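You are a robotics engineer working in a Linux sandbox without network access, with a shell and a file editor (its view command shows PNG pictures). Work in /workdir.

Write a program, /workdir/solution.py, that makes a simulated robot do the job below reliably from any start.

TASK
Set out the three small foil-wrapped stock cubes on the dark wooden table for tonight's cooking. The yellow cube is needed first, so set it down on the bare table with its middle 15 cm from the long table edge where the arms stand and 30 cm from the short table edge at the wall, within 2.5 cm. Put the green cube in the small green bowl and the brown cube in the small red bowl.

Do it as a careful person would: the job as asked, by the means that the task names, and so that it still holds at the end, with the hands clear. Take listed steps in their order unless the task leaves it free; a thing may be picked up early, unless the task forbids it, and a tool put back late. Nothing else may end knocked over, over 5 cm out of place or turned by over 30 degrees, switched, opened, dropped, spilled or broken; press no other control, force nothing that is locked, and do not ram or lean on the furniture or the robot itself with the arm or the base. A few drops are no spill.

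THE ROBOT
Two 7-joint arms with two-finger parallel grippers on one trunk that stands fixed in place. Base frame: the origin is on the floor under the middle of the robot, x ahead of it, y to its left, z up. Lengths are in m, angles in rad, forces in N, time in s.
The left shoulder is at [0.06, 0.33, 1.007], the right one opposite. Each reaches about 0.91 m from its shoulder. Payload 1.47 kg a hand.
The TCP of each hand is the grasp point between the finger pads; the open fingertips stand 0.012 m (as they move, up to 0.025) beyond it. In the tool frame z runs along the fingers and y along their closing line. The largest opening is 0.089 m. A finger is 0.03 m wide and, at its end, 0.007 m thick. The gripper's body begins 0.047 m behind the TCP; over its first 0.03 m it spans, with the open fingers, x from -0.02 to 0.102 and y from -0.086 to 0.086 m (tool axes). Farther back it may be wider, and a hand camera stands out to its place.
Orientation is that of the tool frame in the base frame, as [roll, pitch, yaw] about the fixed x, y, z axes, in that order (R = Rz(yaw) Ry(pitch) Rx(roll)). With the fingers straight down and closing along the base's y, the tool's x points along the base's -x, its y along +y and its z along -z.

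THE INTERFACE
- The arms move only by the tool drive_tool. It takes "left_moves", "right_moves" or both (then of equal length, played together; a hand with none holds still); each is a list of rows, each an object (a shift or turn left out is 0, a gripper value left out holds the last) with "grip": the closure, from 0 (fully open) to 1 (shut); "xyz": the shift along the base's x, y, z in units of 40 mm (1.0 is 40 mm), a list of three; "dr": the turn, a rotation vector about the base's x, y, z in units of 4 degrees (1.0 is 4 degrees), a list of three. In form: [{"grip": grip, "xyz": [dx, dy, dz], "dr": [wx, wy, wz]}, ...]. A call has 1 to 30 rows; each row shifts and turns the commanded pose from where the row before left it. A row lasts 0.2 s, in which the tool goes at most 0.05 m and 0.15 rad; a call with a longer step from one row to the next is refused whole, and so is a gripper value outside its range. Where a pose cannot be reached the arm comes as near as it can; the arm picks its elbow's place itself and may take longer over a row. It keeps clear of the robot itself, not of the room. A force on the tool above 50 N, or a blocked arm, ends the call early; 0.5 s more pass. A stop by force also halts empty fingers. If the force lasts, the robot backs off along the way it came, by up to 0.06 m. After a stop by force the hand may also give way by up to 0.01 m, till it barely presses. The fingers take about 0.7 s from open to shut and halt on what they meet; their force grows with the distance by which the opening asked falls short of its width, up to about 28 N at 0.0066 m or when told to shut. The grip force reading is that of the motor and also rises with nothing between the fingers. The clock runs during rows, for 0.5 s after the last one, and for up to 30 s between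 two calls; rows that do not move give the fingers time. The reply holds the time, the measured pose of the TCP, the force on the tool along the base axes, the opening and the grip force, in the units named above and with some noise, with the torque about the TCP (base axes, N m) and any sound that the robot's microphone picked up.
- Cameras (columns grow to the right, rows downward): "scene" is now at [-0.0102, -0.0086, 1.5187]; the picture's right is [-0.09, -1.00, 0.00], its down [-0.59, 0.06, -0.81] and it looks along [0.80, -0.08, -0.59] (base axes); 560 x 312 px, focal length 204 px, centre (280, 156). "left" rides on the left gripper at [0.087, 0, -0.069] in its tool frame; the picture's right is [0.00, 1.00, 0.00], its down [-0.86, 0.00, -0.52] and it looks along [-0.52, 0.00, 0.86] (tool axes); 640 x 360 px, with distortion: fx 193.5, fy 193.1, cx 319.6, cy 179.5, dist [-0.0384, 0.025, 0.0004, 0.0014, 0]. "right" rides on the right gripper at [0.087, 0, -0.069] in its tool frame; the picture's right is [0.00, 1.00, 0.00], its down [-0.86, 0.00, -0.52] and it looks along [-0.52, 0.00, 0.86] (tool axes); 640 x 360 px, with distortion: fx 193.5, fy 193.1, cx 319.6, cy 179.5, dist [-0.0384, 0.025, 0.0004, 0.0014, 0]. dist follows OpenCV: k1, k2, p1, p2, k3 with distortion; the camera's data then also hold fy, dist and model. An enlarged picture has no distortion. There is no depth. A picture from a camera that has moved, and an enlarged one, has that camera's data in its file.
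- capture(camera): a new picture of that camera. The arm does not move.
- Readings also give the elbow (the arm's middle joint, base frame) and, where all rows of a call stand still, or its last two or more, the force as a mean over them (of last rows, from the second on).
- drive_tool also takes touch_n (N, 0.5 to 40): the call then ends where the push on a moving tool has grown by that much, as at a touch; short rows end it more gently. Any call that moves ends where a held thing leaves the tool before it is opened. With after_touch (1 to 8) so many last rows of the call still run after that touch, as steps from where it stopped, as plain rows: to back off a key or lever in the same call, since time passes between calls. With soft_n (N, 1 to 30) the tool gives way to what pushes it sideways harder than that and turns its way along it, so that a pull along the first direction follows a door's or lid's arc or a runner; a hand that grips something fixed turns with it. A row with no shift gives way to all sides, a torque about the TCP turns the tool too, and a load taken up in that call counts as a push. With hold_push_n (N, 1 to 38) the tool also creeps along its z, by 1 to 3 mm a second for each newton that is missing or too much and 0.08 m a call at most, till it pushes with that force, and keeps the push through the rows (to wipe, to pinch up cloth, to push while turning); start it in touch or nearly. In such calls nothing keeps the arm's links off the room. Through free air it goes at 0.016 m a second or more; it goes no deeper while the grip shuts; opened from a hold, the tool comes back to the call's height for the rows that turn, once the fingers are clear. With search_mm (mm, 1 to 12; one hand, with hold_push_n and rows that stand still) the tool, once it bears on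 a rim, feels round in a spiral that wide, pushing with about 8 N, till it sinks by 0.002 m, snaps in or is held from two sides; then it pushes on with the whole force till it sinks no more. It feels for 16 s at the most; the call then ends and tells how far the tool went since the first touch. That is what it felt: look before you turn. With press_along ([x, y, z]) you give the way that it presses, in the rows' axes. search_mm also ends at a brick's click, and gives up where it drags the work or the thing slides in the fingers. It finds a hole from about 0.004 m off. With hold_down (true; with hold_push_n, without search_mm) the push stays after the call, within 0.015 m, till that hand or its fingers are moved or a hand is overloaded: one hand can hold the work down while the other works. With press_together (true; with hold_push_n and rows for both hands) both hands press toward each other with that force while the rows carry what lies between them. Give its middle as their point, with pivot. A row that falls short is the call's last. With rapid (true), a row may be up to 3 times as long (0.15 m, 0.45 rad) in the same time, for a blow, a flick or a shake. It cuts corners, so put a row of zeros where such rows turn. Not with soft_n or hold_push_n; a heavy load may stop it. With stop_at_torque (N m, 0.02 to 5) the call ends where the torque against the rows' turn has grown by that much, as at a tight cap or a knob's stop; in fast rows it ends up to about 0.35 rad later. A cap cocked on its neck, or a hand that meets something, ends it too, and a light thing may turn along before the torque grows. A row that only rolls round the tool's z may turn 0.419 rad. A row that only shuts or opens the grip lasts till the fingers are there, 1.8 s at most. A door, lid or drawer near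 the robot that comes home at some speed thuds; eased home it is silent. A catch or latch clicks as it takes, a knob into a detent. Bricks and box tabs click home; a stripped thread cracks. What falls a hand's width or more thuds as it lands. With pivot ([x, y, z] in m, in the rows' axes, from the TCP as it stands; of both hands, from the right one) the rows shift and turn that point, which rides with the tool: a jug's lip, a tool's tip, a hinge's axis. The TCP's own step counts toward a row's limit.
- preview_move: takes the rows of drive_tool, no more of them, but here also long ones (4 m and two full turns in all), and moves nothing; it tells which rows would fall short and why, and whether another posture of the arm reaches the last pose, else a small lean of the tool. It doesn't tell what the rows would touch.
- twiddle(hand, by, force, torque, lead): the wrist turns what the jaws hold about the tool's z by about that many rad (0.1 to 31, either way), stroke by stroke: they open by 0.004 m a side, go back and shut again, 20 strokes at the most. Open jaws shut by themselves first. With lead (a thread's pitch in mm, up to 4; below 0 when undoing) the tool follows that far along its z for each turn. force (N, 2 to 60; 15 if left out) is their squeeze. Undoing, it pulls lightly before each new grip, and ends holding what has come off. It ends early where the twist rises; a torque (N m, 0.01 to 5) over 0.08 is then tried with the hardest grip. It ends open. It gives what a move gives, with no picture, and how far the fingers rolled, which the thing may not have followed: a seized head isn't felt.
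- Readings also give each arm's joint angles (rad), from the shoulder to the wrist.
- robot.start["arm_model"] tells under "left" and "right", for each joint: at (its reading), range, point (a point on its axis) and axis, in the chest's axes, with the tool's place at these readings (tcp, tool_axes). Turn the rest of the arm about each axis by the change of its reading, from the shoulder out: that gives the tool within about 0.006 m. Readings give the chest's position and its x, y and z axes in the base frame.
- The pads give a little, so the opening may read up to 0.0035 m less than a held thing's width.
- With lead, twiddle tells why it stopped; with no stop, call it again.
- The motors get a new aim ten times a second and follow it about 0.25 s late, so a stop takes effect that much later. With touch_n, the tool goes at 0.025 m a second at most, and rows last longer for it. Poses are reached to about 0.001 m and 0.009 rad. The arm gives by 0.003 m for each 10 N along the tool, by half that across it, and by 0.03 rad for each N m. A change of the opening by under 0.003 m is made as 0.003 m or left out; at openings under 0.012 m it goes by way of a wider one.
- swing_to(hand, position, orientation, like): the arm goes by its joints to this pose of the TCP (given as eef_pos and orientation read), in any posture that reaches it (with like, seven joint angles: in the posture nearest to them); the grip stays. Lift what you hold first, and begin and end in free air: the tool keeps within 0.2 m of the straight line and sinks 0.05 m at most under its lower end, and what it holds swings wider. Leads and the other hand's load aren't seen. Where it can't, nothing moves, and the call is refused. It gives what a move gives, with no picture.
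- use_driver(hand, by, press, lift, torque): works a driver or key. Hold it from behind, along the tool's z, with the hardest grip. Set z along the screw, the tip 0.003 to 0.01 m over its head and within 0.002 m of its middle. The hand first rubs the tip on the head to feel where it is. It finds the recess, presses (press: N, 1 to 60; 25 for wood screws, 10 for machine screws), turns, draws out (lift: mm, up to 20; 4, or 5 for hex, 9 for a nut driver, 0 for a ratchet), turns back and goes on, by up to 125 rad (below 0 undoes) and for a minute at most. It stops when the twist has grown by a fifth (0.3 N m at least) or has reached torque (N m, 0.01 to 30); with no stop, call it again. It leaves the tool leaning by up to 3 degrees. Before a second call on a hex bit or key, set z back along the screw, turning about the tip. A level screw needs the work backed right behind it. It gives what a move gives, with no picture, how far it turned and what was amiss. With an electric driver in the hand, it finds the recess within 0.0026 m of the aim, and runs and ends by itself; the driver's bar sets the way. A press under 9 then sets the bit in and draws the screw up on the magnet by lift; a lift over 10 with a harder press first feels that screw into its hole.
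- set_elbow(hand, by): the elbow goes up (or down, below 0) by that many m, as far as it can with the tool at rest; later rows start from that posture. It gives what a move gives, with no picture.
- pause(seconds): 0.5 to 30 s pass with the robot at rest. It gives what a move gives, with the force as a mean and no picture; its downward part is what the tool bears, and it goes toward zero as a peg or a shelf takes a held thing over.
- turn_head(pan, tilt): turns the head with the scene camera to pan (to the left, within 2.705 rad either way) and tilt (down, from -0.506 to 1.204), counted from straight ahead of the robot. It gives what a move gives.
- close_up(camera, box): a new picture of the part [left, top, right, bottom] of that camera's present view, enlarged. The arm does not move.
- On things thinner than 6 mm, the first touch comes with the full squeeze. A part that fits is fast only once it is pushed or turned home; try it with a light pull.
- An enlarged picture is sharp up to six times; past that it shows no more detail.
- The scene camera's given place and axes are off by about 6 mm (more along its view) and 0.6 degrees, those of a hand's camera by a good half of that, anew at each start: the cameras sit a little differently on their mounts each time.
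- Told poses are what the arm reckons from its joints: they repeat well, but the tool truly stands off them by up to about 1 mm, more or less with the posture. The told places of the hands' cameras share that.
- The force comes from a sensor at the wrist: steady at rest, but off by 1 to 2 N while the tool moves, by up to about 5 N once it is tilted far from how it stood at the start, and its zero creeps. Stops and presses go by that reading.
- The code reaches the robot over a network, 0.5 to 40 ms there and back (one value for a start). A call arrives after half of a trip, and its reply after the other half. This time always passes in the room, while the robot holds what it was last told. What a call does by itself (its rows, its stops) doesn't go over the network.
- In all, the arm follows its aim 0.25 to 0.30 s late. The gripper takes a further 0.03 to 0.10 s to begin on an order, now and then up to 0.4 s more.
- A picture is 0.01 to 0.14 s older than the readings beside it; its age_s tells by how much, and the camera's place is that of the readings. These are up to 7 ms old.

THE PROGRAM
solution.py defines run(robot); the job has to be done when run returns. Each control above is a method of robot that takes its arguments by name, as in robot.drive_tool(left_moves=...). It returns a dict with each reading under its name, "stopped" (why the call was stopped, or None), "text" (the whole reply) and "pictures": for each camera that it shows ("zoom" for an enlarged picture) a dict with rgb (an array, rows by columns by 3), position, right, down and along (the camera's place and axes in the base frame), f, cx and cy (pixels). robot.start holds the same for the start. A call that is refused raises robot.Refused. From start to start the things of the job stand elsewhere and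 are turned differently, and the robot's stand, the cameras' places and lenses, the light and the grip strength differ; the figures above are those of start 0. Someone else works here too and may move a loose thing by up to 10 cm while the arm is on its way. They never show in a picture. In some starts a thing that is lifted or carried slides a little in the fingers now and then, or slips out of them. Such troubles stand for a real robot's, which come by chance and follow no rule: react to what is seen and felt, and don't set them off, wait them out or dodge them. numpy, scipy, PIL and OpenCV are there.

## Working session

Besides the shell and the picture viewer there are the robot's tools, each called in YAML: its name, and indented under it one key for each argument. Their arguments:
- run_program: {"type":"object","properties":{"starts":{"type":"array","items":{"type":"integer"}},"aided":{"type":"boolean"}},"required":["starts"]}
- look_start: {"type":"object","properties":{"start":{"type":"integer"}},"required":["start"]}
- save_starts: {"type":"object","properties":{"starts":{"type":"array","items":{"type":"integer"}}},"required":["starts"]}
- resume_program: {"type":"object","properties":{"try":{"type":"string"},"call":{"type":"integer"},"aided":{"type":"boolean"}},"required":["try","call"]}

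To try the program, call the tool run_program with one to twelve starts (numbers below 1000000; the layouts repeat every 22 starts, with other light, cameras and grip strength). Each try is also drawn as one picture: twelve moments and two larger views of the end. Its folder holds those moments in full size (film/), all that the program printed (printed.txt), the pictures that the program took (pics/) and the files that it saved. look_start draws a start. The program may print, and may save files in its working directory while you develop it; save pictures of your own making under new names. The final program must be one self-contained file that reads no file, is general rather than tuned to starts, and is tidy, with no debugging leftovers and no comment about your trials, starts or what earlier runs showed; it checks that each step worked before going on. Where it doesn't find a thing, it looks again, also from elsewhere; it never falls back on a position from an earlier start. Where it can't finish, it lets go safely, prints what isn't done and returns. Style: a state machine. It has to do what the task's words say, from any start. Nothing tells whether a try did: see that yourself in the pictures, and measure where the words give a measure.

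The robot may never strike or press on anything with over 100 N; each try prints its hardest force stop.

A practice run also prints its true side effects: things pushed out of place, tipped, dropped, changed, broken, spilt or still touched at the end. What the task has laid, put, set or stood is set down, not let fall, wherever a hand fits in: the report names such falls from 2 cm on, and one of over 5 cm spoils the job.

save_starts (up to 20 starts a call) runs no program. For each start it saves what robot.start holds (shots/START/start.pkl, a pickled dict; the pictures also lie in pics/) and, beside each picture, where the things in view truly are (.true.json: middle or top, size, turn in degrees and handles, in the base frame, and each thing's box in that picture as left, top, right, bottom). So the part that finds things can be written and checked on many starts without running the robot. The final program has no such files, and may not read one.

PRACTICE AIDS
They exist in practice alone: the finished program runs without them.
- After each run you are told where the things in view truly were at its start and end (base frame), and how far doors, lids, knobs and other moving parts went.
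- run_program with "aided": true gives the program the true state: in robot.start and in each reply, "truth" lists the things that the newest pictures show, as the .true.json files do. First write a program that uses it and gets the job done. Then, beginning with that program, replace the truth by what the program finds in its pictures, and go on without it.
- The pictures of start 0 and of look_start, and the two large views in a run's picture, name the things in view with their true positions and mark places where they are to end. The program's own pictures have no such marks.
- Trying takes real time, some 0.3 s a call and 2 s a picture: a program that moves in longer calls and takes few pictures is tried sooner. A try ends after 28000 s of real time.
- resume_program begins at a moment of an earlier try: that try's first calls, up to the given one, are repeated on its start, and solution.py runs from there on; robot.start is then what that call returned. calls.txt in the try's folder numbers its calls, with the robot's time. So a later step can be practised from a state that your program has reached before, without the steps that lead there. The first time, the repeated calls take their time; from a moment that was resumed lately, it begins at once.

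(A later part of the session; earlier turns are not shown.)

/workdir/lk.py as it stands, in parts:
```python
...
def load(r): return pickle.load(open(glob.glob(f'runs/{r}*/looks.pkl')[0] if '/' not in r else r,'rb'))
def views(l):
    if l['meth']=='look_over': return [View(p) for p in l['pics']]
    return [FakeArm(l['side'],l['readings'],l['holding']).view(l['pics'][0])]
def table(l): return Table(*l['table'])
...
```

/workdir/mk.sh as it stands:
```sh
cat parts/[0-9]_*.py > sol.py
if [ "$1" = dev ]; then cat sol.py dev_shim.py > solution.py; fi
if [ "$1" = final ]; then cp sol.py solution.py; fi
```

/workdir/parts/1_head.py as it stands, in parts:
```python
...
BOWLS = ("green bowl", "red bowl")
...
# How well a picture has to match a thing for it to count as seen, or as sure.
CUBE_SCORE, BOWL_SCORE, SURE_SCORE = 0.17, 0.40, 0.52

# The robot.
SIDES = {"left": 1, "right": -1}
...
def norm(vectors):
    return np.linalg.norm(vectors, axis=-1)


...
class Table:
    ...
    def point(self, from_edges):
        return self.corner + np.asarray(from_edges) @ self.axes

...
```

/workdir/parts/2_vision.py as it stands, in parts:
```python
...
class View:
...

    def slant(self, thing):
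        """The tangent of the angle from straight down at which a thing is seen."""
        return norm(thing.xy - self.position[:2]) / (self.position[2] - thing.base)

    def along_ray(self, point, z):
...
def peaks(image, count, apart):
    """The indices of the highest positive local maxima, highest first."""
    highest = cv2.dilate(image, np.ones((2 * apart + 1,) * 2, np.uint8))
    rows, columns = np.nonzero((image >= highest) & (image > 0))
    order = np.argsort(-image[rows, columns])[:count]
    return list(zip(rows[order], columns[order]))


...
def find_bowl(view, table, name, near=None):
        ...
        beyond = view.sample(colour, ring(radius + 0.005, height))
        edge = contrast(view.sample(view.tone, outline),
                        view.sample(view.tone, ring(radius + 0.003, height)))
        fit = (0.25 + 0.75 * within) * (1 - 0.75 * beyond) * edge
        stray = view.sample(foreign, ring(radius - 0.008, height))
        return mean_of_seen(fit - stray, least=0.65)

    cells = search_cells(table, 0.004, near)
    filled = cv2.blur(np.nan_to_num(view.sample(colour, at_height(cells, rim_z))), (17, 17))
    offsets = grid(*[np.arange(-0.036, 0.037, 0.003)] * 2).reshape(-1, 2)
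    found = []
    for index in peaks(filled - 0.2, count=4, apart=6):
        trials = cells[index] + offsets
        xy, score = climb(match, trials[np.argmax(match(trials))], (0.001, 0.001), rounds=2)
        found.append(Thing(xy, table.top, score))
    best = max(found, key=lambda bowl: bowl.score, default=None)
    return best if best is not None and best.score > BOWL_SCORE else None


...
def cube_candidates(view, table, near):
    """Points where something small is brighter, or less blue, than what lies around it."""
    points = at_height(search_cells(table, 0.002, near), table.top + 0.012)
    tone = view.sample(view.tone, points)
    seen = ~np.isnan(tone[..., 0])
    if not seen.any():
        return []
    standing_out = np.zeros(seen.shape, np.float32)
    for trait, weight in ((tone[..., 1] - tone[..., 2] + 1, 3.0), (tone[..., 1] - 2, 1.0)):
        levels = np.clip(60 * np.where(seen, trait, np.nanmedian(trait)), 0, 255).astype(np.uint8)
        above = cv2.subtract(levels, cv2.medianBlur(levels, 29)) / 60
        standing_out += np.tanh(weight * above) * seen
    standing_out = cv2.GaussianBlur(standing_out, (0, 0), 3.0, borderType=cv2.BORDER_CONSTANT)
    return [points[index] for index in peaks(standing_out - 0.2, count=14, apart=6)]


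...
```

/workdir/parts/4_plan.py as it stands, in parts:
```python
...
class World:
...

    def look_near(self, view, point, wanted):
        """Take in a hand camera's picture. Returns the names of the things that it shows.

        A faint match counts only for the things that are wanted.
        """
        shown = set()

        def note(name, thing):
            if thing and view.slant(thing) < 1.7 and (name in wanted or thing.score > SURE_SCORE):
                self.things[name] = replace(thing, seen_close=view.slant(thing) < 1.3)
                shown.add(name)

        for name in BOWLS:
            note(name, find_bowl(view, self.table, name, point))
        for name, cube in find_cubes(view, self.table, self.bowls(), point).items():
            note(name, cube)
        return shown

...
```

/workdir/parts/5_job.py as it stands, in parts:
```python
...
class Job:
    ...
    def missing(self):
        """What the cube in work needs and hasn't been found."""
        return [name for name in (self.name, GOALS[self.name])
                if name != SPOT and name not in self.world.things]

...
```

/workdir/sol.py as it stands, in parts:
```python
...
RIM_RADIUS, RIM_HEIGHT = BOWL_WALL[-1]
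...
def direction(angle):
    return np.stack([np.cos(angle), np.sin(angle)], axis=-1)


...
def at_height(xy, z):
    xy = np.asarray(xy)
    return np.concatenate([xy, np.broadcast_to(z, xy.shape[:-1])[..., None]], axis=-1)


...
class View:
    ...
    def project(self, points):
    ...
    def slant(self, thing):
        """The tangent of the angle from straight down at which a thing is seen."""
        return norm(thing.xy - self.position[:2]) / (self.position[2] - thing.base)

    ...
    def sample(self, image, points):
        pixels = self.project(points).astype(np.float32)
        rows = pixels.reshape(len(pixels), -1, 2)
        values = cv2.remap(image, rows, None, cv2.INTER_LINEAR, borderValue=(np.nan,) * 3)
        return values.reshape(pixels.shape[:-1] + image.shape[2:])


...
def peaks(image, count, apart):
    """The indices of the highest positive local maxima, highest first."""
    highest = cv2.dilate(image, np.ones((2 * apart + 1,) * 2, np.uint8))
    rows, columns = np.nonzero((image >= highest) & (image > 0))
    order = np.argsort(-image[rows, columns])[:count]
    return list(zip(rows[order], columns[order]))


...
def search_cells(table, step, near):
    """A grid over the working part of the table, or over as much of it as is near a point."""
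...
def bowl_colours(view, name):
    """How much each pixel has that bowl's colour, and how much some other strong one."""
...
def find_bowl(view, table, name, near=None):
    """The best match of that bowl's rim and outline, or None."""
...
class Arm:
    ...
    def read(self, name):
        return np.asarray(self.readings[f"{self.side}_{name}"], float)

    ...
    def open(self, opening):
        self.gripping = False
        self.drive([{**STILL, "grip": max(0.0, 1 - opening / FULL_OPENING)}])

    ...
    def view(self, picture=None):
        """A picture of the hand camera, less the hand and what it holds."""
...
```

```bash
cd /workdir && cat parts/5_job.py
```

```text
# ---------------------------------------------------------------------------- the job

class State(Enum):
    FIND_TABLE = auto()
    MEASURE_TABLE = auto()
    SURVEY = auto()
    CHOOSE = auto()
    SEARCH = auto()
    APPROACH = auto()
    GRASP = auto()
    CARRY = auto()
    SET_DOWN = auto()
    CHECK = auto()
    RECOVER = auto()
    STOP = auto()
    DONE = auto()


class Job:
    """The state machine. Each state is the method of its name and returns the next state."""

    def __init__(self, robot):
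        self.robot = robot
        self.arms = {side: Arm(robot, side) for side in SIDES}
        self.world = None
        self.measured = False       # the table's height and edges are known well
        self.surveyed = False       # no cube has been handled since the last survey
        self.setbacks = 0
        self.attempts = dict.fromkeys(GOALS, 0)
        self.given_up = {}          # why, by the cube's name
        self.name = None            # the cube in work
        self.arm = self.arms["right"]
        self.stopover = None        # where that cube is put if it can't go to its goal yet
        self.option = None          # the grasp or the placing under way
        self.hold = None

    def run(self):
        state = State.FIND_TABLE
        while state is not State.DONE:
            try:
                state = getattr(self, state.name.lower())()
            except (Setback, self.robot.Refused) as trouble:
                print(f"{state.name}: {trouble}")
                self.setbacks += 1
                if state is State.STOP:
                    state = State.DONE
                else:
                    state = State.RECOVER if self.setbacks < SETBACKS else State.STOP
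        self.report()

    # ------------------------------------------------------------------------ states

    def find_table(self):
        """Find the table roughly, in the first pictures or else in new ones."""
        if self.setbacks:
            for arm in self.arms.values():
                pose = arm.pose
                shift = np.array([-0.04, 0.04, 0.02]) * (-1) ** self.setbacks
                arm.move(replace(pose, tip=pose.tip + shift), opening=0.02)
            self.robot.turn_head(pan=-0.15 * (self.setbacks % 3), tilt=0.8)
            pictures = {name: self.robot.capture(camera=name)["pictures"][name]
                        for name in ("scene", *SIDES)}
        else:
            pictures = self.robot.start["pictures"]
        views = [self.arms["right"].view(pictures["right"]), View(pictures["scene"]),
                 self.arms["left"].view(pictures["left"])]
        top = guess_table_height(views)
        for view in views:
            table = find_table(view, top, near=np.array([0.5, -0.55]), reach=0.2)
            if table:
                self.world = World(table, [find_clutter(view, table) for view in views])
                return State.MEASURE_TABLE
        raise Setback("the table's corner at the wall is not to be seen")

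    def measure_table(self):
        """Feel the table's height, then look at its two edges from close by."""
        world, arm = self.world, self.arms["right"]
        self.park(self.arms["left"])
        place = world.bare_place(world.table.point((0.09, 0.15)), [arm])
        pose = arm.pose_at(at_height(place, world.table.top + 0.08), np.radians(110))
        arm.move(pose.raised(0.06), pose, opening=0.02)
        touches = []
        while len(touches) < 2 or abs(touches[-1] - touches[-2]) > 0.002:
            if len(touches) > 5 or not arm.feel_down(pose.raised(-0.15), 0.002 if touches else 0.005):
                raise Setback("the table's top is not where it seemed to be")
            touches.append(arm.pose.tip[2])
            arm.move(arm.pose.raised(0.006))
        top = touches[-1]

        corner_view = at_height(world.table.point((0.09, 0.12)), top + 0.135)
        arm.move(arm.pose.raised(0.05), arm.pose_at(corner_view, np.radians(95), np.radians(15)))
        table = find_table(arm.view(), top, world.table.corner, reach=0.08)
        if table is None:
            raise Setback("the table's edges are not to be seen from close by")
        world.table, self.measured = table, True
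        arm.elbow_limit = table.corner[1] + 0.05
        return State.SURVEY

    def survey(self):
        """With both hands out of the way, look over the table with the scene camera."""
        for arm in self.arms.values():
            self.park(arm)
        self.robot.turn_head(pan=0.0, tilt=0.8)
        whole = View(self.robot.capture(camera="scene")["pictures"]["scene"])
        views = []
        for part in ((0.0, 0.57), (0.43, 1.0)):
            corners = grid((-0.02, WORK_DEPTH + 0.03), WORK_LENGTH * np.array(part))
            pixels = whole.project(at_height(self.world.table.point(corners), self.world.table.top))
            pixels = np.clip(pixels.reshape(-1, 2), 0, whole.rgb.shape[1::-1])
            box = [int(side) for side in (*pixels.min(0), *pixels.max(0))]
            views.append(View(self.robot.close_up(camera="scene", box=box)["pictures"]["zoom"]))
        self.world.look_over(views)
        self.surveyed = True
        return State.CHOOSE

    def choose(self):
        """Pick the next cube, the arm that takes it and, if it needs one, a stopover."""
        world = self.world
        left = [name for name in GOALS if name not in self.given_up and not world.is_set_out(name)]
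        if not left:
            return State.STOP if self.surveyed else State.SURVEY
        self.name = name = left[0]
        if self.missing():
            return State.SEARCH if self.surveyed else State.SURVEY
        self.attempts[name] += 1
        if self.attempts[name] > ATTEMPTS:
            return self.give_up("it failed too often")

        goal, self.stopover = world.goal_of(name), None
        in_the_way = self.cubes_at(goal)
        if in_the_way:
            self.name = name = in_the_way[0]
        cube, takers, plans = world.things[name], [], []
        for arm in self.arms.values():
            for grasp in world.grasps(arm, name)[:1]:
                cost = grasp.cost + 2 * norm(cube.xy - arm.shoulder[:2])
                takers.append((cost, arm))
                hold = Hold.of(cube, grasp.pose, cube.size[1])
                for placing in world.placings(arm, name, hold, goal)[:1]:
                    plans.append((cost + placing.cost, arm))
        if not takers:
            return self.give_up("it is out of reach")
        if in_the_way or not plans:
            self.arm = min(takers, key=lambda taker: taker[0])[1]
            users = [self.arm] if in_the_way else self.arms.values()
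            self.stopover = world.bare_place(cube.xy, users, name, away_from=goal)
        else:
            self.arm = min(plans, key=lambda plan: plan[0])[1]
        return State.APPROACH

    def search(self):
        """Look for the cube or its bowl with the hand cameras, all along the table."""
        world = self.world
        for along, depth in product(np.arange(0.15, WORK_LENGTH, 0.2), (0.12, 0.22)):
            tip = at_height(world.table.point((depth, along)), world.table.top + CLUTTER_HEIGHT + 0.02)
            arm = min(self.arms.values(), key=lambda arm: norm(tip - arm.shoulder))
            pose = arm.pose_at(tip, arm.heading(tip) - SIDES[arm.side] * 2.7, np.radians(15))
            if arm.slack(pose) > 0:
                self.take_arm(arm)
                arm.move(*world.route(arm.pose, pose), opening=LOOK_OPENING)
                world.look_near(arm.view(), tip[:2], wanted=self.missing())
                if not self.missing():
                    return State.CHOOSE
        return self.give_up(f"the {self.missing()[0]} is nowhere to be seen")

    def approach(self):
        """Hover over the cube and look, till it is seen right under the hand."""
        world, arm = self.world, self.arm
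        self.take_arm(arm)
        grasp = self.first_in_reach(world.grasps(arm, self.name))
        for _ in range(4):
            hover = world.above(grasp.pose).raised(0.01)
            arm.move(*world.route(arm.pose, hover), opening=LOOK_OPENING)
            if self.name not in world.look_near(arm.view(), hover.tip[:2], wanted=[self.name]):
                raise Setback(f"the {self.name} is no longer there")
            if self.stopover is None and world.is_set_out(self.name):
                return State.CHOOSE
            self.option = grasp = self.first_in_reach(world.grasps(arm, self.name))
            if norm(grasp.pose.tip[:2] - hover.tip[:2]) < 0.025 and hover.turn_to(grasp.pose) < 0.4:
                return State.GRASP
        raise Setback(f"the {self.name} can't be pinned down")

    def grasp(self):
        """Go down around the cube, grip it and lift it."""
        world, arm, grasp = self.world, self.arm, self.option
        cube, self.surveyed = world.things[self.name], False
        world.failed_poses.append(grasp.pose)
        arm.move(world.above(grasp.pose), opening=grasp.opening)
        arm.feel_down(grasp.pose)
        if arm.pose.tip[2] - grasp.pose.tip[2] > cube.size[2] - GRASP_HEIGHT - 0.003:
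            raise Setback(f"the fingers met something on their way to the {self.name}")
        arm.grip()
        if not arm.holding:
            raise Setback(f"the fingers missed the {self.name}")
        world.failed_poses.pop()
        self.hold = Hold.of(world.things.pop(self.name), arm.pose, arm.opening)
        arm.move(world.above(arm.pose))
        self.check_hold()
        return State.CARRY

    def carry(self):
        """Bring the cube over its place and look, till that is seen right under it and free."""
        world, arm = self.world, self.arm
        bowl = GOALS[self.name] if self.stopover is None and GOALS[self.name] != SPOT else None
        for _ in range(4):
            place = world.goal_of(self.name) if self.stopover is None else self.stopover
            self.option = self.first_in_reach(world.placings(arm, self.name, self.hold, place))
            hover = world.above(self.option.pose)
            arm.move(*world.route(arm.pose, hover))
            self.check_hold()
            shown = world.look_near(arm.view(), place, wanted=[bowl])
            world.things.pop(self.name, None)
            if bowl and bowl not in shown:
                self.look_aside_for(bowl)
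            elif bowl and norm(world.things[bowl].xy - place) > 0.025:
                continue
            elif self.cubes_at(place) or not bowl and world.bowl_near(place):
                raise Setback(f"the place for the {self.name} is taken")
            else:
                place = world.things[bowl].xy if bowl else place
                self.option = self.first_in_reach(world.placings(arm, self.name, self.hold, place))
                return State.SET_DOWN
        raise Setback(f"the place for the {self.name} can't be pinned down")

    def set_down(self):
        """Lower the cube till it touches, let go of it and draw back."""
        arm, pose = self.arm, self.option.pose
        arm.move(self.world.above(pose))
        self.check_hold()
        touched = arm.feel_down(pose.raised(0.008)) or arm.feel_down(pose.raised(-0.012), 0.002)
        self.check_hold()
        if not touched or arm.pose.tip[2] > pose.tip[2] + 0.016:
            self.world.failed_poses.append(pose)
            raise Setback(f"the {self.name} did not come to rest where it should")
        self.let_go()
        return State.CHECK

    def check(self):
        """See where the cube lies now."""
        arm = self.arm
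        arm.move(self.world.above(arm.pose).raised(0.01), opening=LOOK_OPENING)
        self.world.look_near(arm.view(), arm.pose.tip[:2], wanted=[self.name])
        return State.CHOOSE

    def recover(self):
        """Get back to a state that the job can go on from."""
        world, arm = self.world, self.arm
        if not self.measured:
            arm.move(arm.pose.raised(max(0.0, 1.15 - arm.pose.tip[2])))
            return State.FIND_TABLE
        if arm.holding:
            self.stopover = world.bare_place(arm.pose.tip[:2], [arm], self.name,
                                             away_from=world.goal_of(self.name))
            self.surveyed = False
            return State.CARRY
        if arm.gripping:
            arm.open(0.035)
        return State.SURVEY

    def stop(self):
        """Put down what is still held, and take both hands out of the way."""
        world, arm = self.world, self.arm
        if arm.holding:
            place = world.bare_place(arm.pose.tip[:2], [arm], self.name)
            pose = replace(arm.pose, tip=at_height(place, world.table.top))
            arm.move(*world.route(arm.pose, world.above(pose)))
            arm.feel_down(pose.raised(-0.01))
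            self.let_go()
        if self.measured:
            for arm in self.arms.values():
                self.park(arm)
        return State.DONE

    # ------------------------------------------------------------------------ helpers

    def missing(self):
        """What the cube in work needs and hasn't been found."""
        return [name for name in (self.name, GOALS[self.name])
                if name != SPOT and name not in self.world.things]

    def cubes_at(self, place):
        """The other cubes that lie at a place."""
        return [name for name in GOALS if name != self.name and name in self.world.things
                and norm(self.world.things[name].xy - place) < 0.04]

    def give_up(self, reason):
        self.given_up[self.name] = reason
        return State.CHOOSE

    def first_in_reach(self, options):
        for option in options[:12]:
            route = self.world.route(self.arm.pose, self.world.above(option.pose))
            if self.arm.can_follow(route + [option.pose]):
                return option
            self.world.failed_poses.append(option.pose)
        raise Setback(f"the {self.arm.side} arm can't reach there with the {self.name}")

    def check_hold(self):
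        if not self.arm.holding:
            raise Setback(f"the {self.name} slipped out of the fingers")

    def look_aside_for(self, bowl):
        """The hand hides what lies behind it, so step to either side and look again."""
        world, arm = self.world, self.arm
        start = arm.pose
        depth, along = world.table.from_edges(start.tip)
        for aside in (0.09 * SIDES[arm.side], -0.09 * SIDES[arm.side]):
            xy = world.table.point((min(depth, LANE_DEPTH), along + aside))
            arm.move(replace(start, tip=at_height(xy, start.tip[2] + 0.02)))
            self.check_hold()
            if bowl in world.look_near(arm.view(), start.tip[:2], wanted=[bowl]):
                return
        del world.things[bowl]
        raise Setback(f"the {bowl} is no longer there")

    def let_go(self):
        """Open just enough to free the cube, and rise clear of it."""
        arm = self.arm
        arm.move(arm.pose.raised(0.001))
        arm.open(arm.opening + 0.007)
        arm.move(arm.pose.raised(0.03))

    def take_arm(self, arm):
        """Make that arm the working one and park the other."""
        self.arm = arm
        self.park(*[other for other in self.arms.values() if other is not arm])

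    def park(self, arm):
        """Hold a hand to the side, where it hides little of the table.

        The right arm stays stretched, since folding it would swing its elbow to the wall.
        """
        if arm.parked:
            return
        table = self.world.table
        if arm.side == "right":
            tip = at_height(table.point((0.06, 0.10)), table.top + 0.11)
        else:
            tip = np.array([0.36, 0.42, table.top + 0.21])
        turn = np.clip(arm.pose.yaw - arm.heading(tip), -2.5, 2.5)
        arm.move(*self.world.route(arm.pose, Pose(tip, arm.heading(tip) + turn)))
        arm.parked = True

    def report(self):
        for name, goal in GOALS.items():
            place = "on its spot" if goal == SPOT else f"in the {goal}"
            if self.measured and self.world.is_set_out(name):
                print(f"Done: the {name} is {place}.")
            else:
                reason = self.given_up.get(name, "too much went wrong")
                print(f"NOT DONE: the {name} is not known to be {place}: {reason}.")


def run(robot):
    Job(robot).run()
```

```bash
cd /workdir && cat lk.py && cat sm.py && sed -n '/CARRY brown/,$p' runs/013_start151/trace.txt | cut -c1-200 | head -70
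```

```text
from util import *
from sol import *
import sol,sys
np.set_printoptions(precision=3,suppress=True,linewidth=200)
class FakeArm(Arm):
    def __init__(s,side,readings,holding): s.side=side; s.readings=readings; s.gripping=holding
def load(r): return pickle.load(open(glob.glob(f'runs/{r}*/looks.pkl')[0] if '/' not in r else r,'rb'))
def views(l):
    if l['meth']=='look_over': return [View(p) for p in l['pics']]
    return [FakeArm(l['side'],l['readings'],l['holding']).view(l['pics'][0])]
def table(l): return Table(*l['table'])
NM={'chic':'yellow cube','vege':'green cube','beef':'brown cube'}
def tr(l): return {NM[t['name'][:4]]:t for t in (l['truth'] or []) if t['name'][:4] in NM}
def crop(p,xyz,half=45,k=2.4,cube=None,pts=()):
    u,v=project(p,xyz).astype(int); u=int(np.clip(u,-100,700));v=int(np.clip(v,-100,420)); im=cv2.copyMakeBorder(p['rgb'],200,200,200,200,0)
    im=cv2.resize(im[v+200-half:v+200+half,u+200-half:u+200+half],None,fx=k,fy=k,interpolation=cv2.INTER_CUBIC)
    f=lambda P:((project(p,P)-[u-half,v-half]+0.5)*k-0.5).astype(np.int32)
    if cube is not None:
        c=cube.xy+np.array([[1,1],[1,-1],[-1,-1],[-1,1]])*np.array(cube.size[:2])/2@turned_axes(cube.yaw)
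        cv2.polylines(im,[f(at_height(c,cube.base+cube.size[2]))],True,(0,255,255),1)
    for q in pts: cv2.circle(im,tuple(int(a) for a in f(q)),2,(255,0,255),-1)
    return im
import sys,glob,re,numpy as np
AB=dict(FIND_TABLE='F',MEASURE_TABLE='M',SURVEY='V',CHOOSE='',SEARCH='Search',APPROACH='A',GRASP='G',CARRY='C',SET_DOWN='S',CHECK='K',RECOVER='R!',STOP='.')
for f in sorted(glob.glob(f'runs/{sys.argv[1]}*/trace.txt'),key=lambda f:(f[5:8],int(re.search(r'start(\d+)',f)[1]))):
    L=open(f).read().splitlines(); seq='';el=[];edge=None;notes=[];leans=[]
    for l in L:
        w=l.split()
        if not l.startswith(' '):
            seq+=(' '+w[1][0]+w[3][0]+('*' if w[4]!='None' else '')+':' if w[0]=='APPROACH' else '')+AB[w[0]]
        elif 'look_near' in l: seq+="'"
        elif 'SETBACK' in l or 'REFUSED' in l or 'preview' in l: notes.append(l.strip()[:170])
        elif 'ELBOW' in l: seq+='e'
        elif 'Table(' in l: edge=float(re.search(r'corner=array\(\[ *([-\d.]+), *([-\d.]+)',l)[2])
        elif 'option' in l: leans.append(f"{w[w.index('yaw')+1]}/{w[w.index('lean')+1]}")
        m=re.search(r' r n=.*el=([-\d.]+)',l)
        if m: el.append(float(m[1]))
    print(f.split('/')[1],seq,'| elbow',round(min(el)-edge,2) if el and edge else '', ' '.join(leans) if len(sys.argv)>2 else '')
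    for n in notes[:6]: print('     ',n)
CARRY brown cube left None
  #67 t=90.8 l n=11 g=[]  [0.6143, 0.0347, 0.9993] [ 180.   11. -141.] w=0.0218 F=[0.4, 0.0, -0.2] el=0.24  
  #68 t=93.5 l n=11 g=[]  [0.7335, 0.0569, 0.9993] [-180.   17.  180.] w=0.0218 F=[0.5, -0.1, -0.6] el=0.25  
  #69 capture {'camera': 'left'}
    look_near 1.6s: 
  #70 t=97.0 l n=6 g=[]  [0.6439, 0.1476, 1.0202] [ 180.   17. -180.] w=0.0218 F=[0.4, -0.1, -0.5] el=0.30  
  #71 capture {'camera': 'left'}
    look_near 1.7s: rb [0.737 0.056] s=0.57 e=2
  #73 t=101.3 l n=10 g=[]  [0.732, 0.0566, 1.0004] [ 180.   17. -180.] w=0.0218 F=[0.5, -0.3, -0.7] el=0.25  
  #74 capture {'camera': 'left'}
    look_near 1.7s: 
  #75 t=104.7 l n=6 g=[]  [0.6438, 0.1472, 1.0203] [-180.   17. -180.] w=0.0218 F=[0.3, -0.4, -0.2] el=0.30  
  #76 capture {'camera': 'left'}
    look_near 1.7s: rb [0.737 0.056] s=0.56 e=3
  #78 t=109.0 l n=10 g=[]  [0.7319, 0.0558, 1.0009] [-180.   17. -180.] w=0.0218 F=[0.5, -0.3, -0.4] el=0.25  
  #79 capture {'camera': 'left'}
    look_near 1.8s: 
  #80 t=112.6 l n=6 g=[]  [0.644, 0.1461, 1.0197] [ 180.   17. -180.] w=0.0218 F=[0.5, -0.1, -0.2] el=0.30  
  #81 capture {'camera': 'left'}
    look_near 1.8s: rb [0.739 0.057] s=0.59 e=1
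  #83 t=117.1 l n=10 g=[]  [0.7322, 0.0571, 1.0008] [-180.   17.  180.] w=0.0218 F=[0.5, 0.0, -0.4] el=0.25  
  #84 capture {'camera': 'left'}
    look_near 1.7s: 
  #85 t=120.6 l n=6 g=[]  [0.6437, 0.1476, 1.0215] [ 180.   17. -180.] w=0.0218 F=[0.7, -0.5, -0.2] el=0.31  
  #86 capture {'camera': 'left'}
    look_near 1.7s: rb [0.737 0.056] s=0.58 e=3
  SETBACK the place for the brown cube can't be pinned down
    option [0.74  0.057 0.924] yaw -180 lean 17 open 0.027 cost 3.66
RECOVER brown cube left None
CARRY brown cube left [0.65183763 0.1541279 ]
  #88 t=124.0 l n=5 g=[]  [0.6518, 0.1532, 0.9971] [-180.    0.  180.] w=0.0218 F=[0.1, -0.1, -0.2] el=0.30  
  #89 capture {'camera': 'left'}
    look_near 1.0s: 
    option [0.652 0.154 0.913] yaw -180 lean 0 open 0.027 cost 0.02
SET_DOWN brown cube left [0.65183763 0.1541279 ]
  #91 t=126.1 l n=2 g=[]  [0.6518, 0.1544, 0.9974] [-180.    0.  180.] w=0.0218 F=[0.2, -0.3, 0.1] el=0.30  
  #92 t=128.8 l n=11 g=[] T [0.6514, 0.155, 0.9456] [180.  -0. 180.] w=0.0218 F=[0.3, -0.5, -0.2] el=0.30  
  #93 t=129.9 l n=10 g=[] T [0.6517, 0.155, 0.9441] [180.  -0. 180.] w=0.0218 F=[0.3, -0.3, 0.6] el=0.30 stopped in row 3 (left hand): the force on the tool changed by as much as was asked; the c 
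  #94 t=130.9 l n=2 g=[]  [0.6516, 0.1549, 0.9449] [180.  -0. 180.] w=0.0218 F=[0.6, -0.1, 0.0] el=0.30  
  #95 t=131.9 l n=1 g=[0.68]  [0.6516, 0.1549, 0.945] [180.  -0. 180.] w=0.0289 F=[0.4, -0.2, 0.1] el=0.30  
  #96 t=133.0 l n=2 g=[]  [0.6514, 0.1549, 0.975] [180.  -0. 180.] w=0.0289 F=[0.5, -0.3, -0.3] el=0.30  
CHECK brown cube left [0.65183763 0.1541279 ]
  #97 t=133.9 l n=2 g=[0.21]  [0.6513, 0.1548, 1.0081] [-180.   -0.  180.] w=0.0706 F=[0.3, -0.6, -0.2] el=0.30  
  #98 capture {'camera': 'left'}
    look_near 0.5s: bc [0.65  0.156] s=0.79 h=14 e=1
CHOOSE brown cube left [0.65183763 0.1541279 ]
APPROACH brown cube left None
  #100 t=135.9 l n=3 g=[0.21]  [0.6499, 0.1558, 1.0063] [-180.    0.  180.] w=0.0706 F=[0.4, -0.3, 0.4] el=0.30  
  #101 capture {'camera': 'left'}
    look_near 0.6s: bc [0.65  0.156] s=0.76 h=14 e=1
    option [0.65  0.156 0.913] yaw -180 lean 0 open 0.046 cost 0.00
GRASP brown cube left None
  #103 t=137.6 l n=2 g=[0.48]  [0.6505, 0.1553, 0.9981] [180.   0. 180.] w=0.0464 F=[0.5, -0.4, 0.1] el=0.30  
  #104 t=140.5 l n=12 g=[] T [0.6487, 0.1552, 0.937] [-180.   -0. -180.] w=0.0464 F=[0.2, -0.2, 0.3] el=0.30  
  #105 t=141.7 l n=1 g=[1.0]  [0.6486, 0.1551, 0.9371] [-180.   -0. -180.] w=0.0218 F=[0.3, -0.1, 0.1] el=0.30  
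  #106 t=143.0 l n=4 g=[]  [0.6486, 0.1545, 0.9975] [ 180.   -0. -180.] w=0.0218 F=[0.5, -0.2, 0.0] el=0.30  
CARRY brown cube left None
  #108 t=145.6 l n=10 g=[]  [0.7303, 0.0566, 1.0001] [180.  17. 180.] w=0.0218 F=[0.4, -0.5, -0.4] el=0.25  
  #109 capture {'camera': 'left'}
    look_near 1.6s: 
  #110 t=149.0 l n=6 g=[]  [0.6435, 0.1474, 1.0201] [-180.   17. -180.] w=0.0218 F=[0.4, -0.5, -0.2] el=0.31  
  #111 capture {'camera': 'left'}
    look_near 1.8s: rb [0.738 0.056] s=0.57 e=2
  #113 t=153.4 l n=10 g=[]  [0.7313, 0.0559, 1.001] [180.  17. 180.] w=0.0218 F=[0.5, -0.4, -0.2] el=0.26  
  #114 capture {'camera': 'left'}
    look_near 1.6s: 
  #115 t=156.8 l n=6 g=[]  [0.6439, 0.1461, 1.0208] [180.  17. 180.] w=0.0218 F=[0.5, -0.4, -0.2] el=0.31  
  #116 capture {'camera': 'left'}
    look_near 1.7s: rb [0.737 0.058] s=0.57 e=2
  #118 t=161.2 l n=10 g=[]  [0.731, 0.058, 0.9999] [180.  17. 180.] w=0.0218 F=[0.6, -0.1, -0.3] el=0.25  
```

```bash
cd /workdir && cat > t151.py <<'E'
from lk import *
L=load('013_start151')
ims=[]
for l in L:
    if l['n'] in (69,71):
        v=views(l)[0]; T=table(l)
        sol.BOWL_SCORE=0
        b=sol.find_bowl(v,T,'red bowl',l['args'][0][0])
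        print(l['n'],b, v.slant(b) if b else None)
        im=l['pics'][0]['rgb'].copy()
        m=np.isnan(v.rgb[...,0]); im[m]=(im[m]*0.6).astype(np.uint8)
        if b:
            ring=at_height(b.xy+RIM_RADIUS*direction(np.linspace(0,6.28,60)),T.top+RIM_HEIGHT)
            cv2.polylines(im,[v.project(ring).astype(np.int32)],True,(0,255,255),1)
        ims.append(im)
Image.fromarray(np.vstack(ims)).save('pics/e6.png')
E
sh mk.sh; python3 t151.py
```

```text
69 Thing(xy=array([0.847, 0.2  ]), base=np.float64(0.9102000543904529), score=0.3728049078653025, yaw=0.0, size=(), seen_close=False) 1.971415124125278
71 Thing(xy=array([0.737, 0.056]), base=np.float64(0.9102000543904529), score=0.573494121006557, yaw=0.0, size=(), seen_close=False) 1.428191811317707Traceback (most recent call last):
  File "/workdir/t151.py", line 16, in <module>
    Image.fromarray(np.vstack(ims)).save('pics/e6.png')
    ^^^^^
NameError: name 'Image' is not defined
```

View /workdir/pics/e6.png

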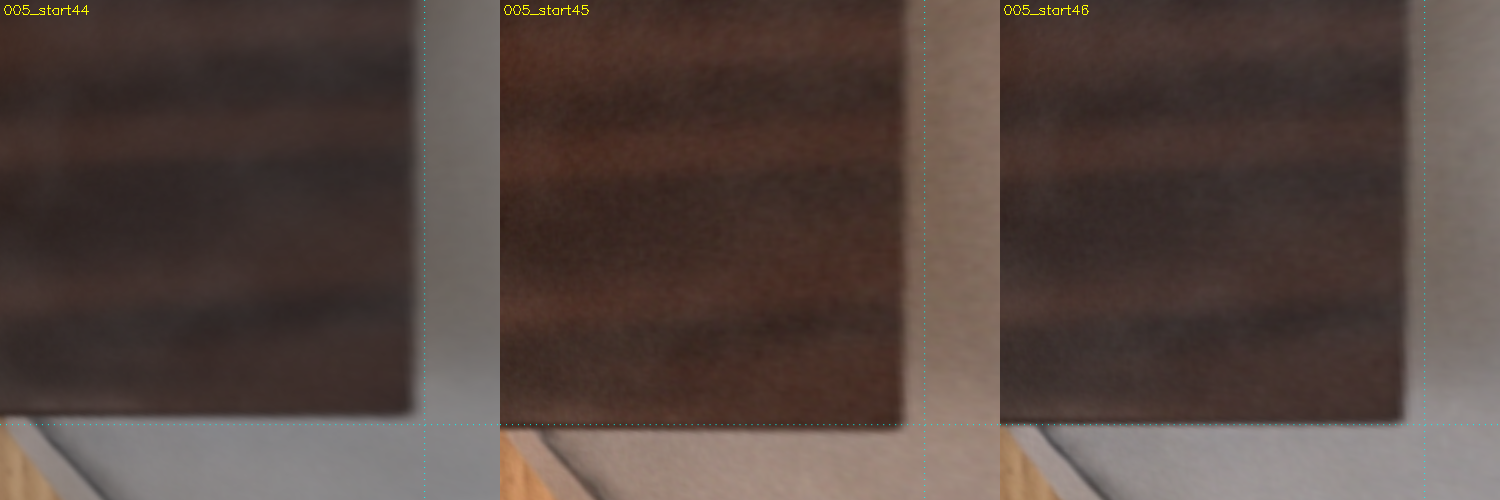

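```bash
cd /workdir && sed -i '1a from PIL import Image' t151.py && python3 t151.py
```

```text
69 Thing(xy=array([0.847, 0.2  ]), base=np.float64(0.9102000543904529), score=0.3728049078653025, yaw=0.0, size=(), seen_close=False) 1.971415124125278
71 Thing(xy=array([0.737, 0.056]), base=np.float64(0.9102000543904529), score=0.573494121006557, yaw=0.0, size=(), seen_close=False) 1.428191811317707
```

View /workdir/pics/e6.png

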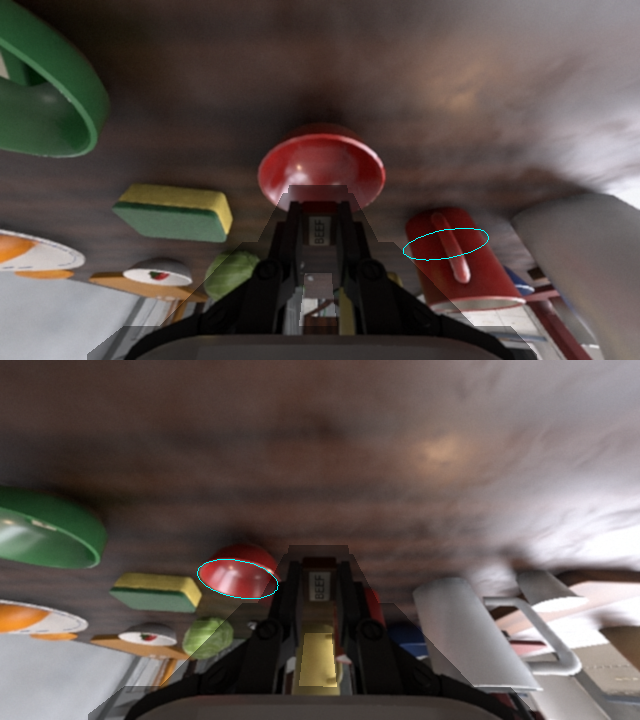

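```bash
cd /workdir && cat > t151.py <<'E'
from lk import *
from PIL import Image
L=load('013_start151')
for l in L:
    if l['n'] in (69,):
        v=views(l)[0]; T=table(l)
        colour,_=bowl_colours(v,'red bowl')
        cells=search_cells(T,0.004,l['args'][0][0])
        filled = cv2.blur(np.nan_to_num(v.sample(colour, at_height(cells, T.top+RIM_HEIGHT))), (17, 17))
        for i in peaks(filled-0.2,12,6): print(cells[i],filled[i])
E
python3 t151.py; cat vt2.py | head -60; ls runs
```

```text
[0.871 0.226] 1.0
[0.871 0.23 ] 1.0
[0.871 0.234] 1.0
[0.871 0.238] 1.0
[0.871 0.242] 1.0
[0.903 0.238] 0.9998607
[0.903 0.242] 0.9998607
[0.907 0.238] 0.9998607
[0.907 0.242] 0.9998607
[0.718 0.059] 0.62902945
from vt import *
import sys,multiprocessing as mp
def one(a):
    r,L=a; tb=table_of(L); out=[]
    for i,(name,cam,p,T,st) in enumerate(L):
        if not name.startswith(('hover','zoom','park')): continue
        v=mkview(cam,p,st); near=np.array(st[cam+'_eef_pos'][:2]) if name.startswith('hover') else None
        t0=time.time()
        B={n:sol.find_bowl(v,tb,n,near) for n in sol.BOWLS}
        C=sol.find_cubes(v,tb,[b for b in B.values() if b and b.score>0.35],near)
        dt=time.time()-t0
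        allT=T+[t for l in L for t in l[3] if t['name']=='prep bowl']
        for n,th in {**B,**C}.items():
            if th is None: continue
            c=[t for t in allT if (t['name']=='prep bowl' if 'bowl' in n else NM.get(t['name'][:4])==n)]
            t=min(c,key=lambda t:np.linalg.norm(th.xy-t['centre'][:2]),default=None)
            e=th.xy-t['centre'][:2] if t else np.array([9,9.])
            dy=(np.degrees(th.yaw)-t['yaw']+90)%180-90 if t and 'cube' in n else 0
            out.append((r,i,name,n,th.score,e,dy,th.size,t and t['centre'][2],dt,0 if near is None else np.linalg.norm(th.xy-near),th.xy))
        if near is not None:
            for t in T:
                if t['name'][:4] in NM and np.linalg.norm(near-t['centre'][:2])<0.04 and NM[t['name'][:4]] not in C: print('MISS',r,i,name)
    return out
if __name__=='__main__':
    cv2.setNumThreads(1)
    R=sum(mp.Pool(2).map(one,list(logs())),[]); pickle.dump(R,open('R.pkl','wb'))
    np.set_printoptions(precision=3,suppress=True,linewidth=200)
    print('time',np.percentile([r[9] for r in R],[50,100]))
    for kind in ['zoom','park','hoverN','hoverF']:
        for n in list(sol.BOWLS)+list(NM.values()):
            S=[r for r in R if r[2].startswith(kind[:5 if kind[0]=='h' else 4]) and r[3]==n and (kind[0]!='h' or (r[10]<0.04)==(kind=='hoverN'))]
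            G=[r for r in S if np.linalg.norm(r[5])<(0.03 if kind=='zoom' else 0.015)]; Bd=[r for r in S if not any(r is g for g in G)]
            print(kind,n,len(G),'score',np.percentile([r[4] for r in G],[0,10,50]) if G else '','err',np.percentile([np.linalg.norm(r[5]) for r in G],[50,100]) if G else '','yaw %.0f'%max([abs(r[6]) for r in G]+[0]),'| false',len(Bd),np.sort([r[4] for r in Bd])[::-1][:4])
003_start0
004_start4
004_start5
004_start6
004_start9
005_start44
005_start45
005_start46
005_start47
005_start51
005_start52
005_start54
005_start55
005_start56
005_start57
005_start58
005_start59
006_start60
006_start61
006_start62
006_start63
006_start64
006_start65
007_start67
007_start69
007_start89
008_start0
009_start1
009_start10
009_start17
009_start2
009_start3
009_start4
009_start6
009_start8
010_start0
011_start10
012_start0
013_start10
013_start105
013_start109
013_start112
013_start115
013_start131
013_start151
013_start17
```

```bash
cd /workdir && python3 - <<'E'
import re
def sub(f,a,b):
    s=open(f).read(); assert s.count(a)==1,(f,a,s.count(a)); open(f,'w').write(s.replace(a,b))
sub('parts/1_head.py','''CUBE_SCORE, BOWL_SCORE, SURE_SCORE = 0.17, 0.40, 0.52
''','''CUBE_SCORE, BOWL_SCORE, SURE_SCORE = 0.17, 0.40, 0.52
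CLOSE_SLANT, MAX_SLANT = 1.3, 1.8   # how steeply a thing is seen to fix its place, or at all
''')
sub('parts/2_vision.py','''    def slant(self, thing):
        """The tangent of the angle from straight down at which a thing is seen."""
        return norm(thing.xy - self.position[:2]) / (self.position[2] - thing.base)
''','''    def slant(self, xy, z):
        """The tangent of the angle from straight down at which a point is seen."""
        return norm(xy - self.position[:2]) / (self.position[2] - z)
''')
sub('parts/2_vision.py','''    rows, columns = np.nonzero((image >= highest) & (image > 0))
    order = np.argsort(-image[rows, columns])[:count]
    return list(zip(rows[order], columns[order]))
''','''    summits = ((image >= highest) & (image > 0)).astype(np.uint8)
    columns, rows = cv2.connectedComponentsWithStats(summits)[3][1:].round().astype(int).T
    order = np.argsort(-image[rows, columns])[:count]
    return list(zip(rows[order], columns[order]))
''')
sub('parts/2_vision.py','''    filled = cv2.blur(np.nan_to_num(view.sample(colour, at_height(cells, rim_z))), (17, 17))
''','''    filled = cv2.blur(np.nan_to_num(view.sample(colour, at_height(cells, rim_z))), (17, 17))
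    filled *= view.slant(cells, table.top) < MAX_SLANT
''')
sub('parts/2_vision.py','peaks(filled - 0.2, count=4, apart=6)','peaks(filled - 0.2, count=5, apart=6)')
sub('parts/2_vision.py','''    seen = ~np.isnan(tone[..., 0])
    if not seen.any():''','''    seen = ~np.isnan(tone[..., 0]) & (view.slant(points[..., :2], table.top) < MAX_SLANT)
    if not seen.any():''')
sub('parts/4_plan.py','''    def look_near(self, view, point, wanted):
        """Take in a hand camera's picture. Returns the names of the things that it shows.

        A faint match counts only for the things that are wanted.
        """
        shown = set()

        def note(name, thing):
            if thing and view.slant(thing) < 1.7 and (name in wanted or thing.score > SURE_SCORE):
                self.things[name] = replace(thing, seen_close=view.slant(thing) < 1.3)
                shown.add(name)
''','''    def look_near(self, view, point, wanted, within=0.04):
        """Take in a hand camera's picture. Returns the names of the things that it shows.

        A faint match counts only for a thing that is wanted and lies that near the point.
        """
        shown = set()

        def note(name, thing):
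            if thing is None:
                return
            if thing.score > SURE_SCORE or name in wanted and norm(thing.xy - point) < within:
                shown.add(name)
                thing.seen_close = view.slant(thing.xy, thing.base) < CLOSE_SLANT
                known = self.things.get(name)
                if thing.seen_close or known is None or norm(known.xy - thing.xy) > 0.015:
                    self.things[name] = thing
''')
sub('parts/5_job.py','wanted=self.missing())','wanted=self.missing(), within=0.15)')
E
sh mk.sh dev
cat > vt4.py <<'E'
# detector stats on all logged looks (needs truth)
from lk import *
import multiprocessing as mp
def one(f):
    out=[]; L=load(f); sol.BOWL_SCORE=0.1
    bowls=[t for l in L for t in (l['truth'] or []) if t['name']=='prep bowl']
    for l in L:
        T=table(l); near=l['args'][0][0] if l['meth']=='look_near' else None
        for v in views(l):
            for n in BOWLS:
                b=sol.find_bowl(v,T,n,near)
                if b:
                    e=min([norm(b.xy-t['centre'][:2]) for t in bowls],default=np.nan)
                    out.append((f,l['n'],l['meth'],n,b.score,e,v.slant(b.xy,b.base),l['holding'],0 if near is None else norm(b.xy-near)))
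    return out
if __name__=='__main__':
    cv2.setNumThreads(1)
    R=sum(mp.Pool(2).map(one,sorted(glob.glob('runs/0*/looks.pkl'))),[]); pickle.dump(R,open('R4.pkl','wb'))
    for n in BOWLS:
        for kind,sel in dict(over=lambda r:r[2]=='look_over',under=lambda r:r[2]=='look_near' and r[8]<0.04,aside=lambda r:r[2]=='look_near' and 0.04<r[8]<0.12,far=lambda r:r[2]=='look_near' and r[8]>0.12).items():
            S=[r for r in R if r[3]==n and sel(r)]; lim=0.03 if kind=='over' else 0.012
            G=[r for r in S if r[5]<lim]; B=[r for r in S if r[5]>=lim]
            print(n,kind,len(G),np.percentile([r[4] for r in G],[0,5,25,50]) if G else '','false',len(B),[(round(r[4],2),round(r[5],3)) for r in sorted(B,key=lambda r:-r[4])[:4]])
E
time python3 vt4.py; nproc
```

```text
green bowl over 46 [0.526 0.547 0.619 0.642] false 20 [(0.41, np.float64(0.301)), (0.4, np.float64(0.302)), (0.22, np.float64(0.124)), (0.21, np.float64(0.125))]
green bowl under 34 [0.518 0.535 0.661 0.713] false 0 []
green bowl aside 13 [0.454 0.479 0.594 0.602] false 0 []
green bowl far 93 [0.316 0.412 0.432 0.49 ] false 27 [(0.54, np.float64(0.018)), (0.54, np.float64(0.012)), (0.52, np.float64(0.014)), (0.44, np.float64(0.108))]
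red bowl over 53 [0.486 0.498 0.527 0.561] false 21 [(0.18, np.float64(0.108)), (0.18, np.float64(0.108)), (0.16, np.float64(0.28)), (0.15, np.float64(0.162))]
red bowl under 70 [0.478 0.54  0.574 0.629] false 0 []
red bowl aside 8 [0.418 0.431 0.542 0.625] false 0 []
red bowl far 26 [0.13  0.196 0.443 0.518] false 35 [(0.48, np.float64(0.013)), (0.47, np.float64(0.252)), (0.43, np.float64(0.014)), (0.42, np.float64(0.175))]
2
real	0m3.775s
user	0m6.218s
sys	0m0.168s
```

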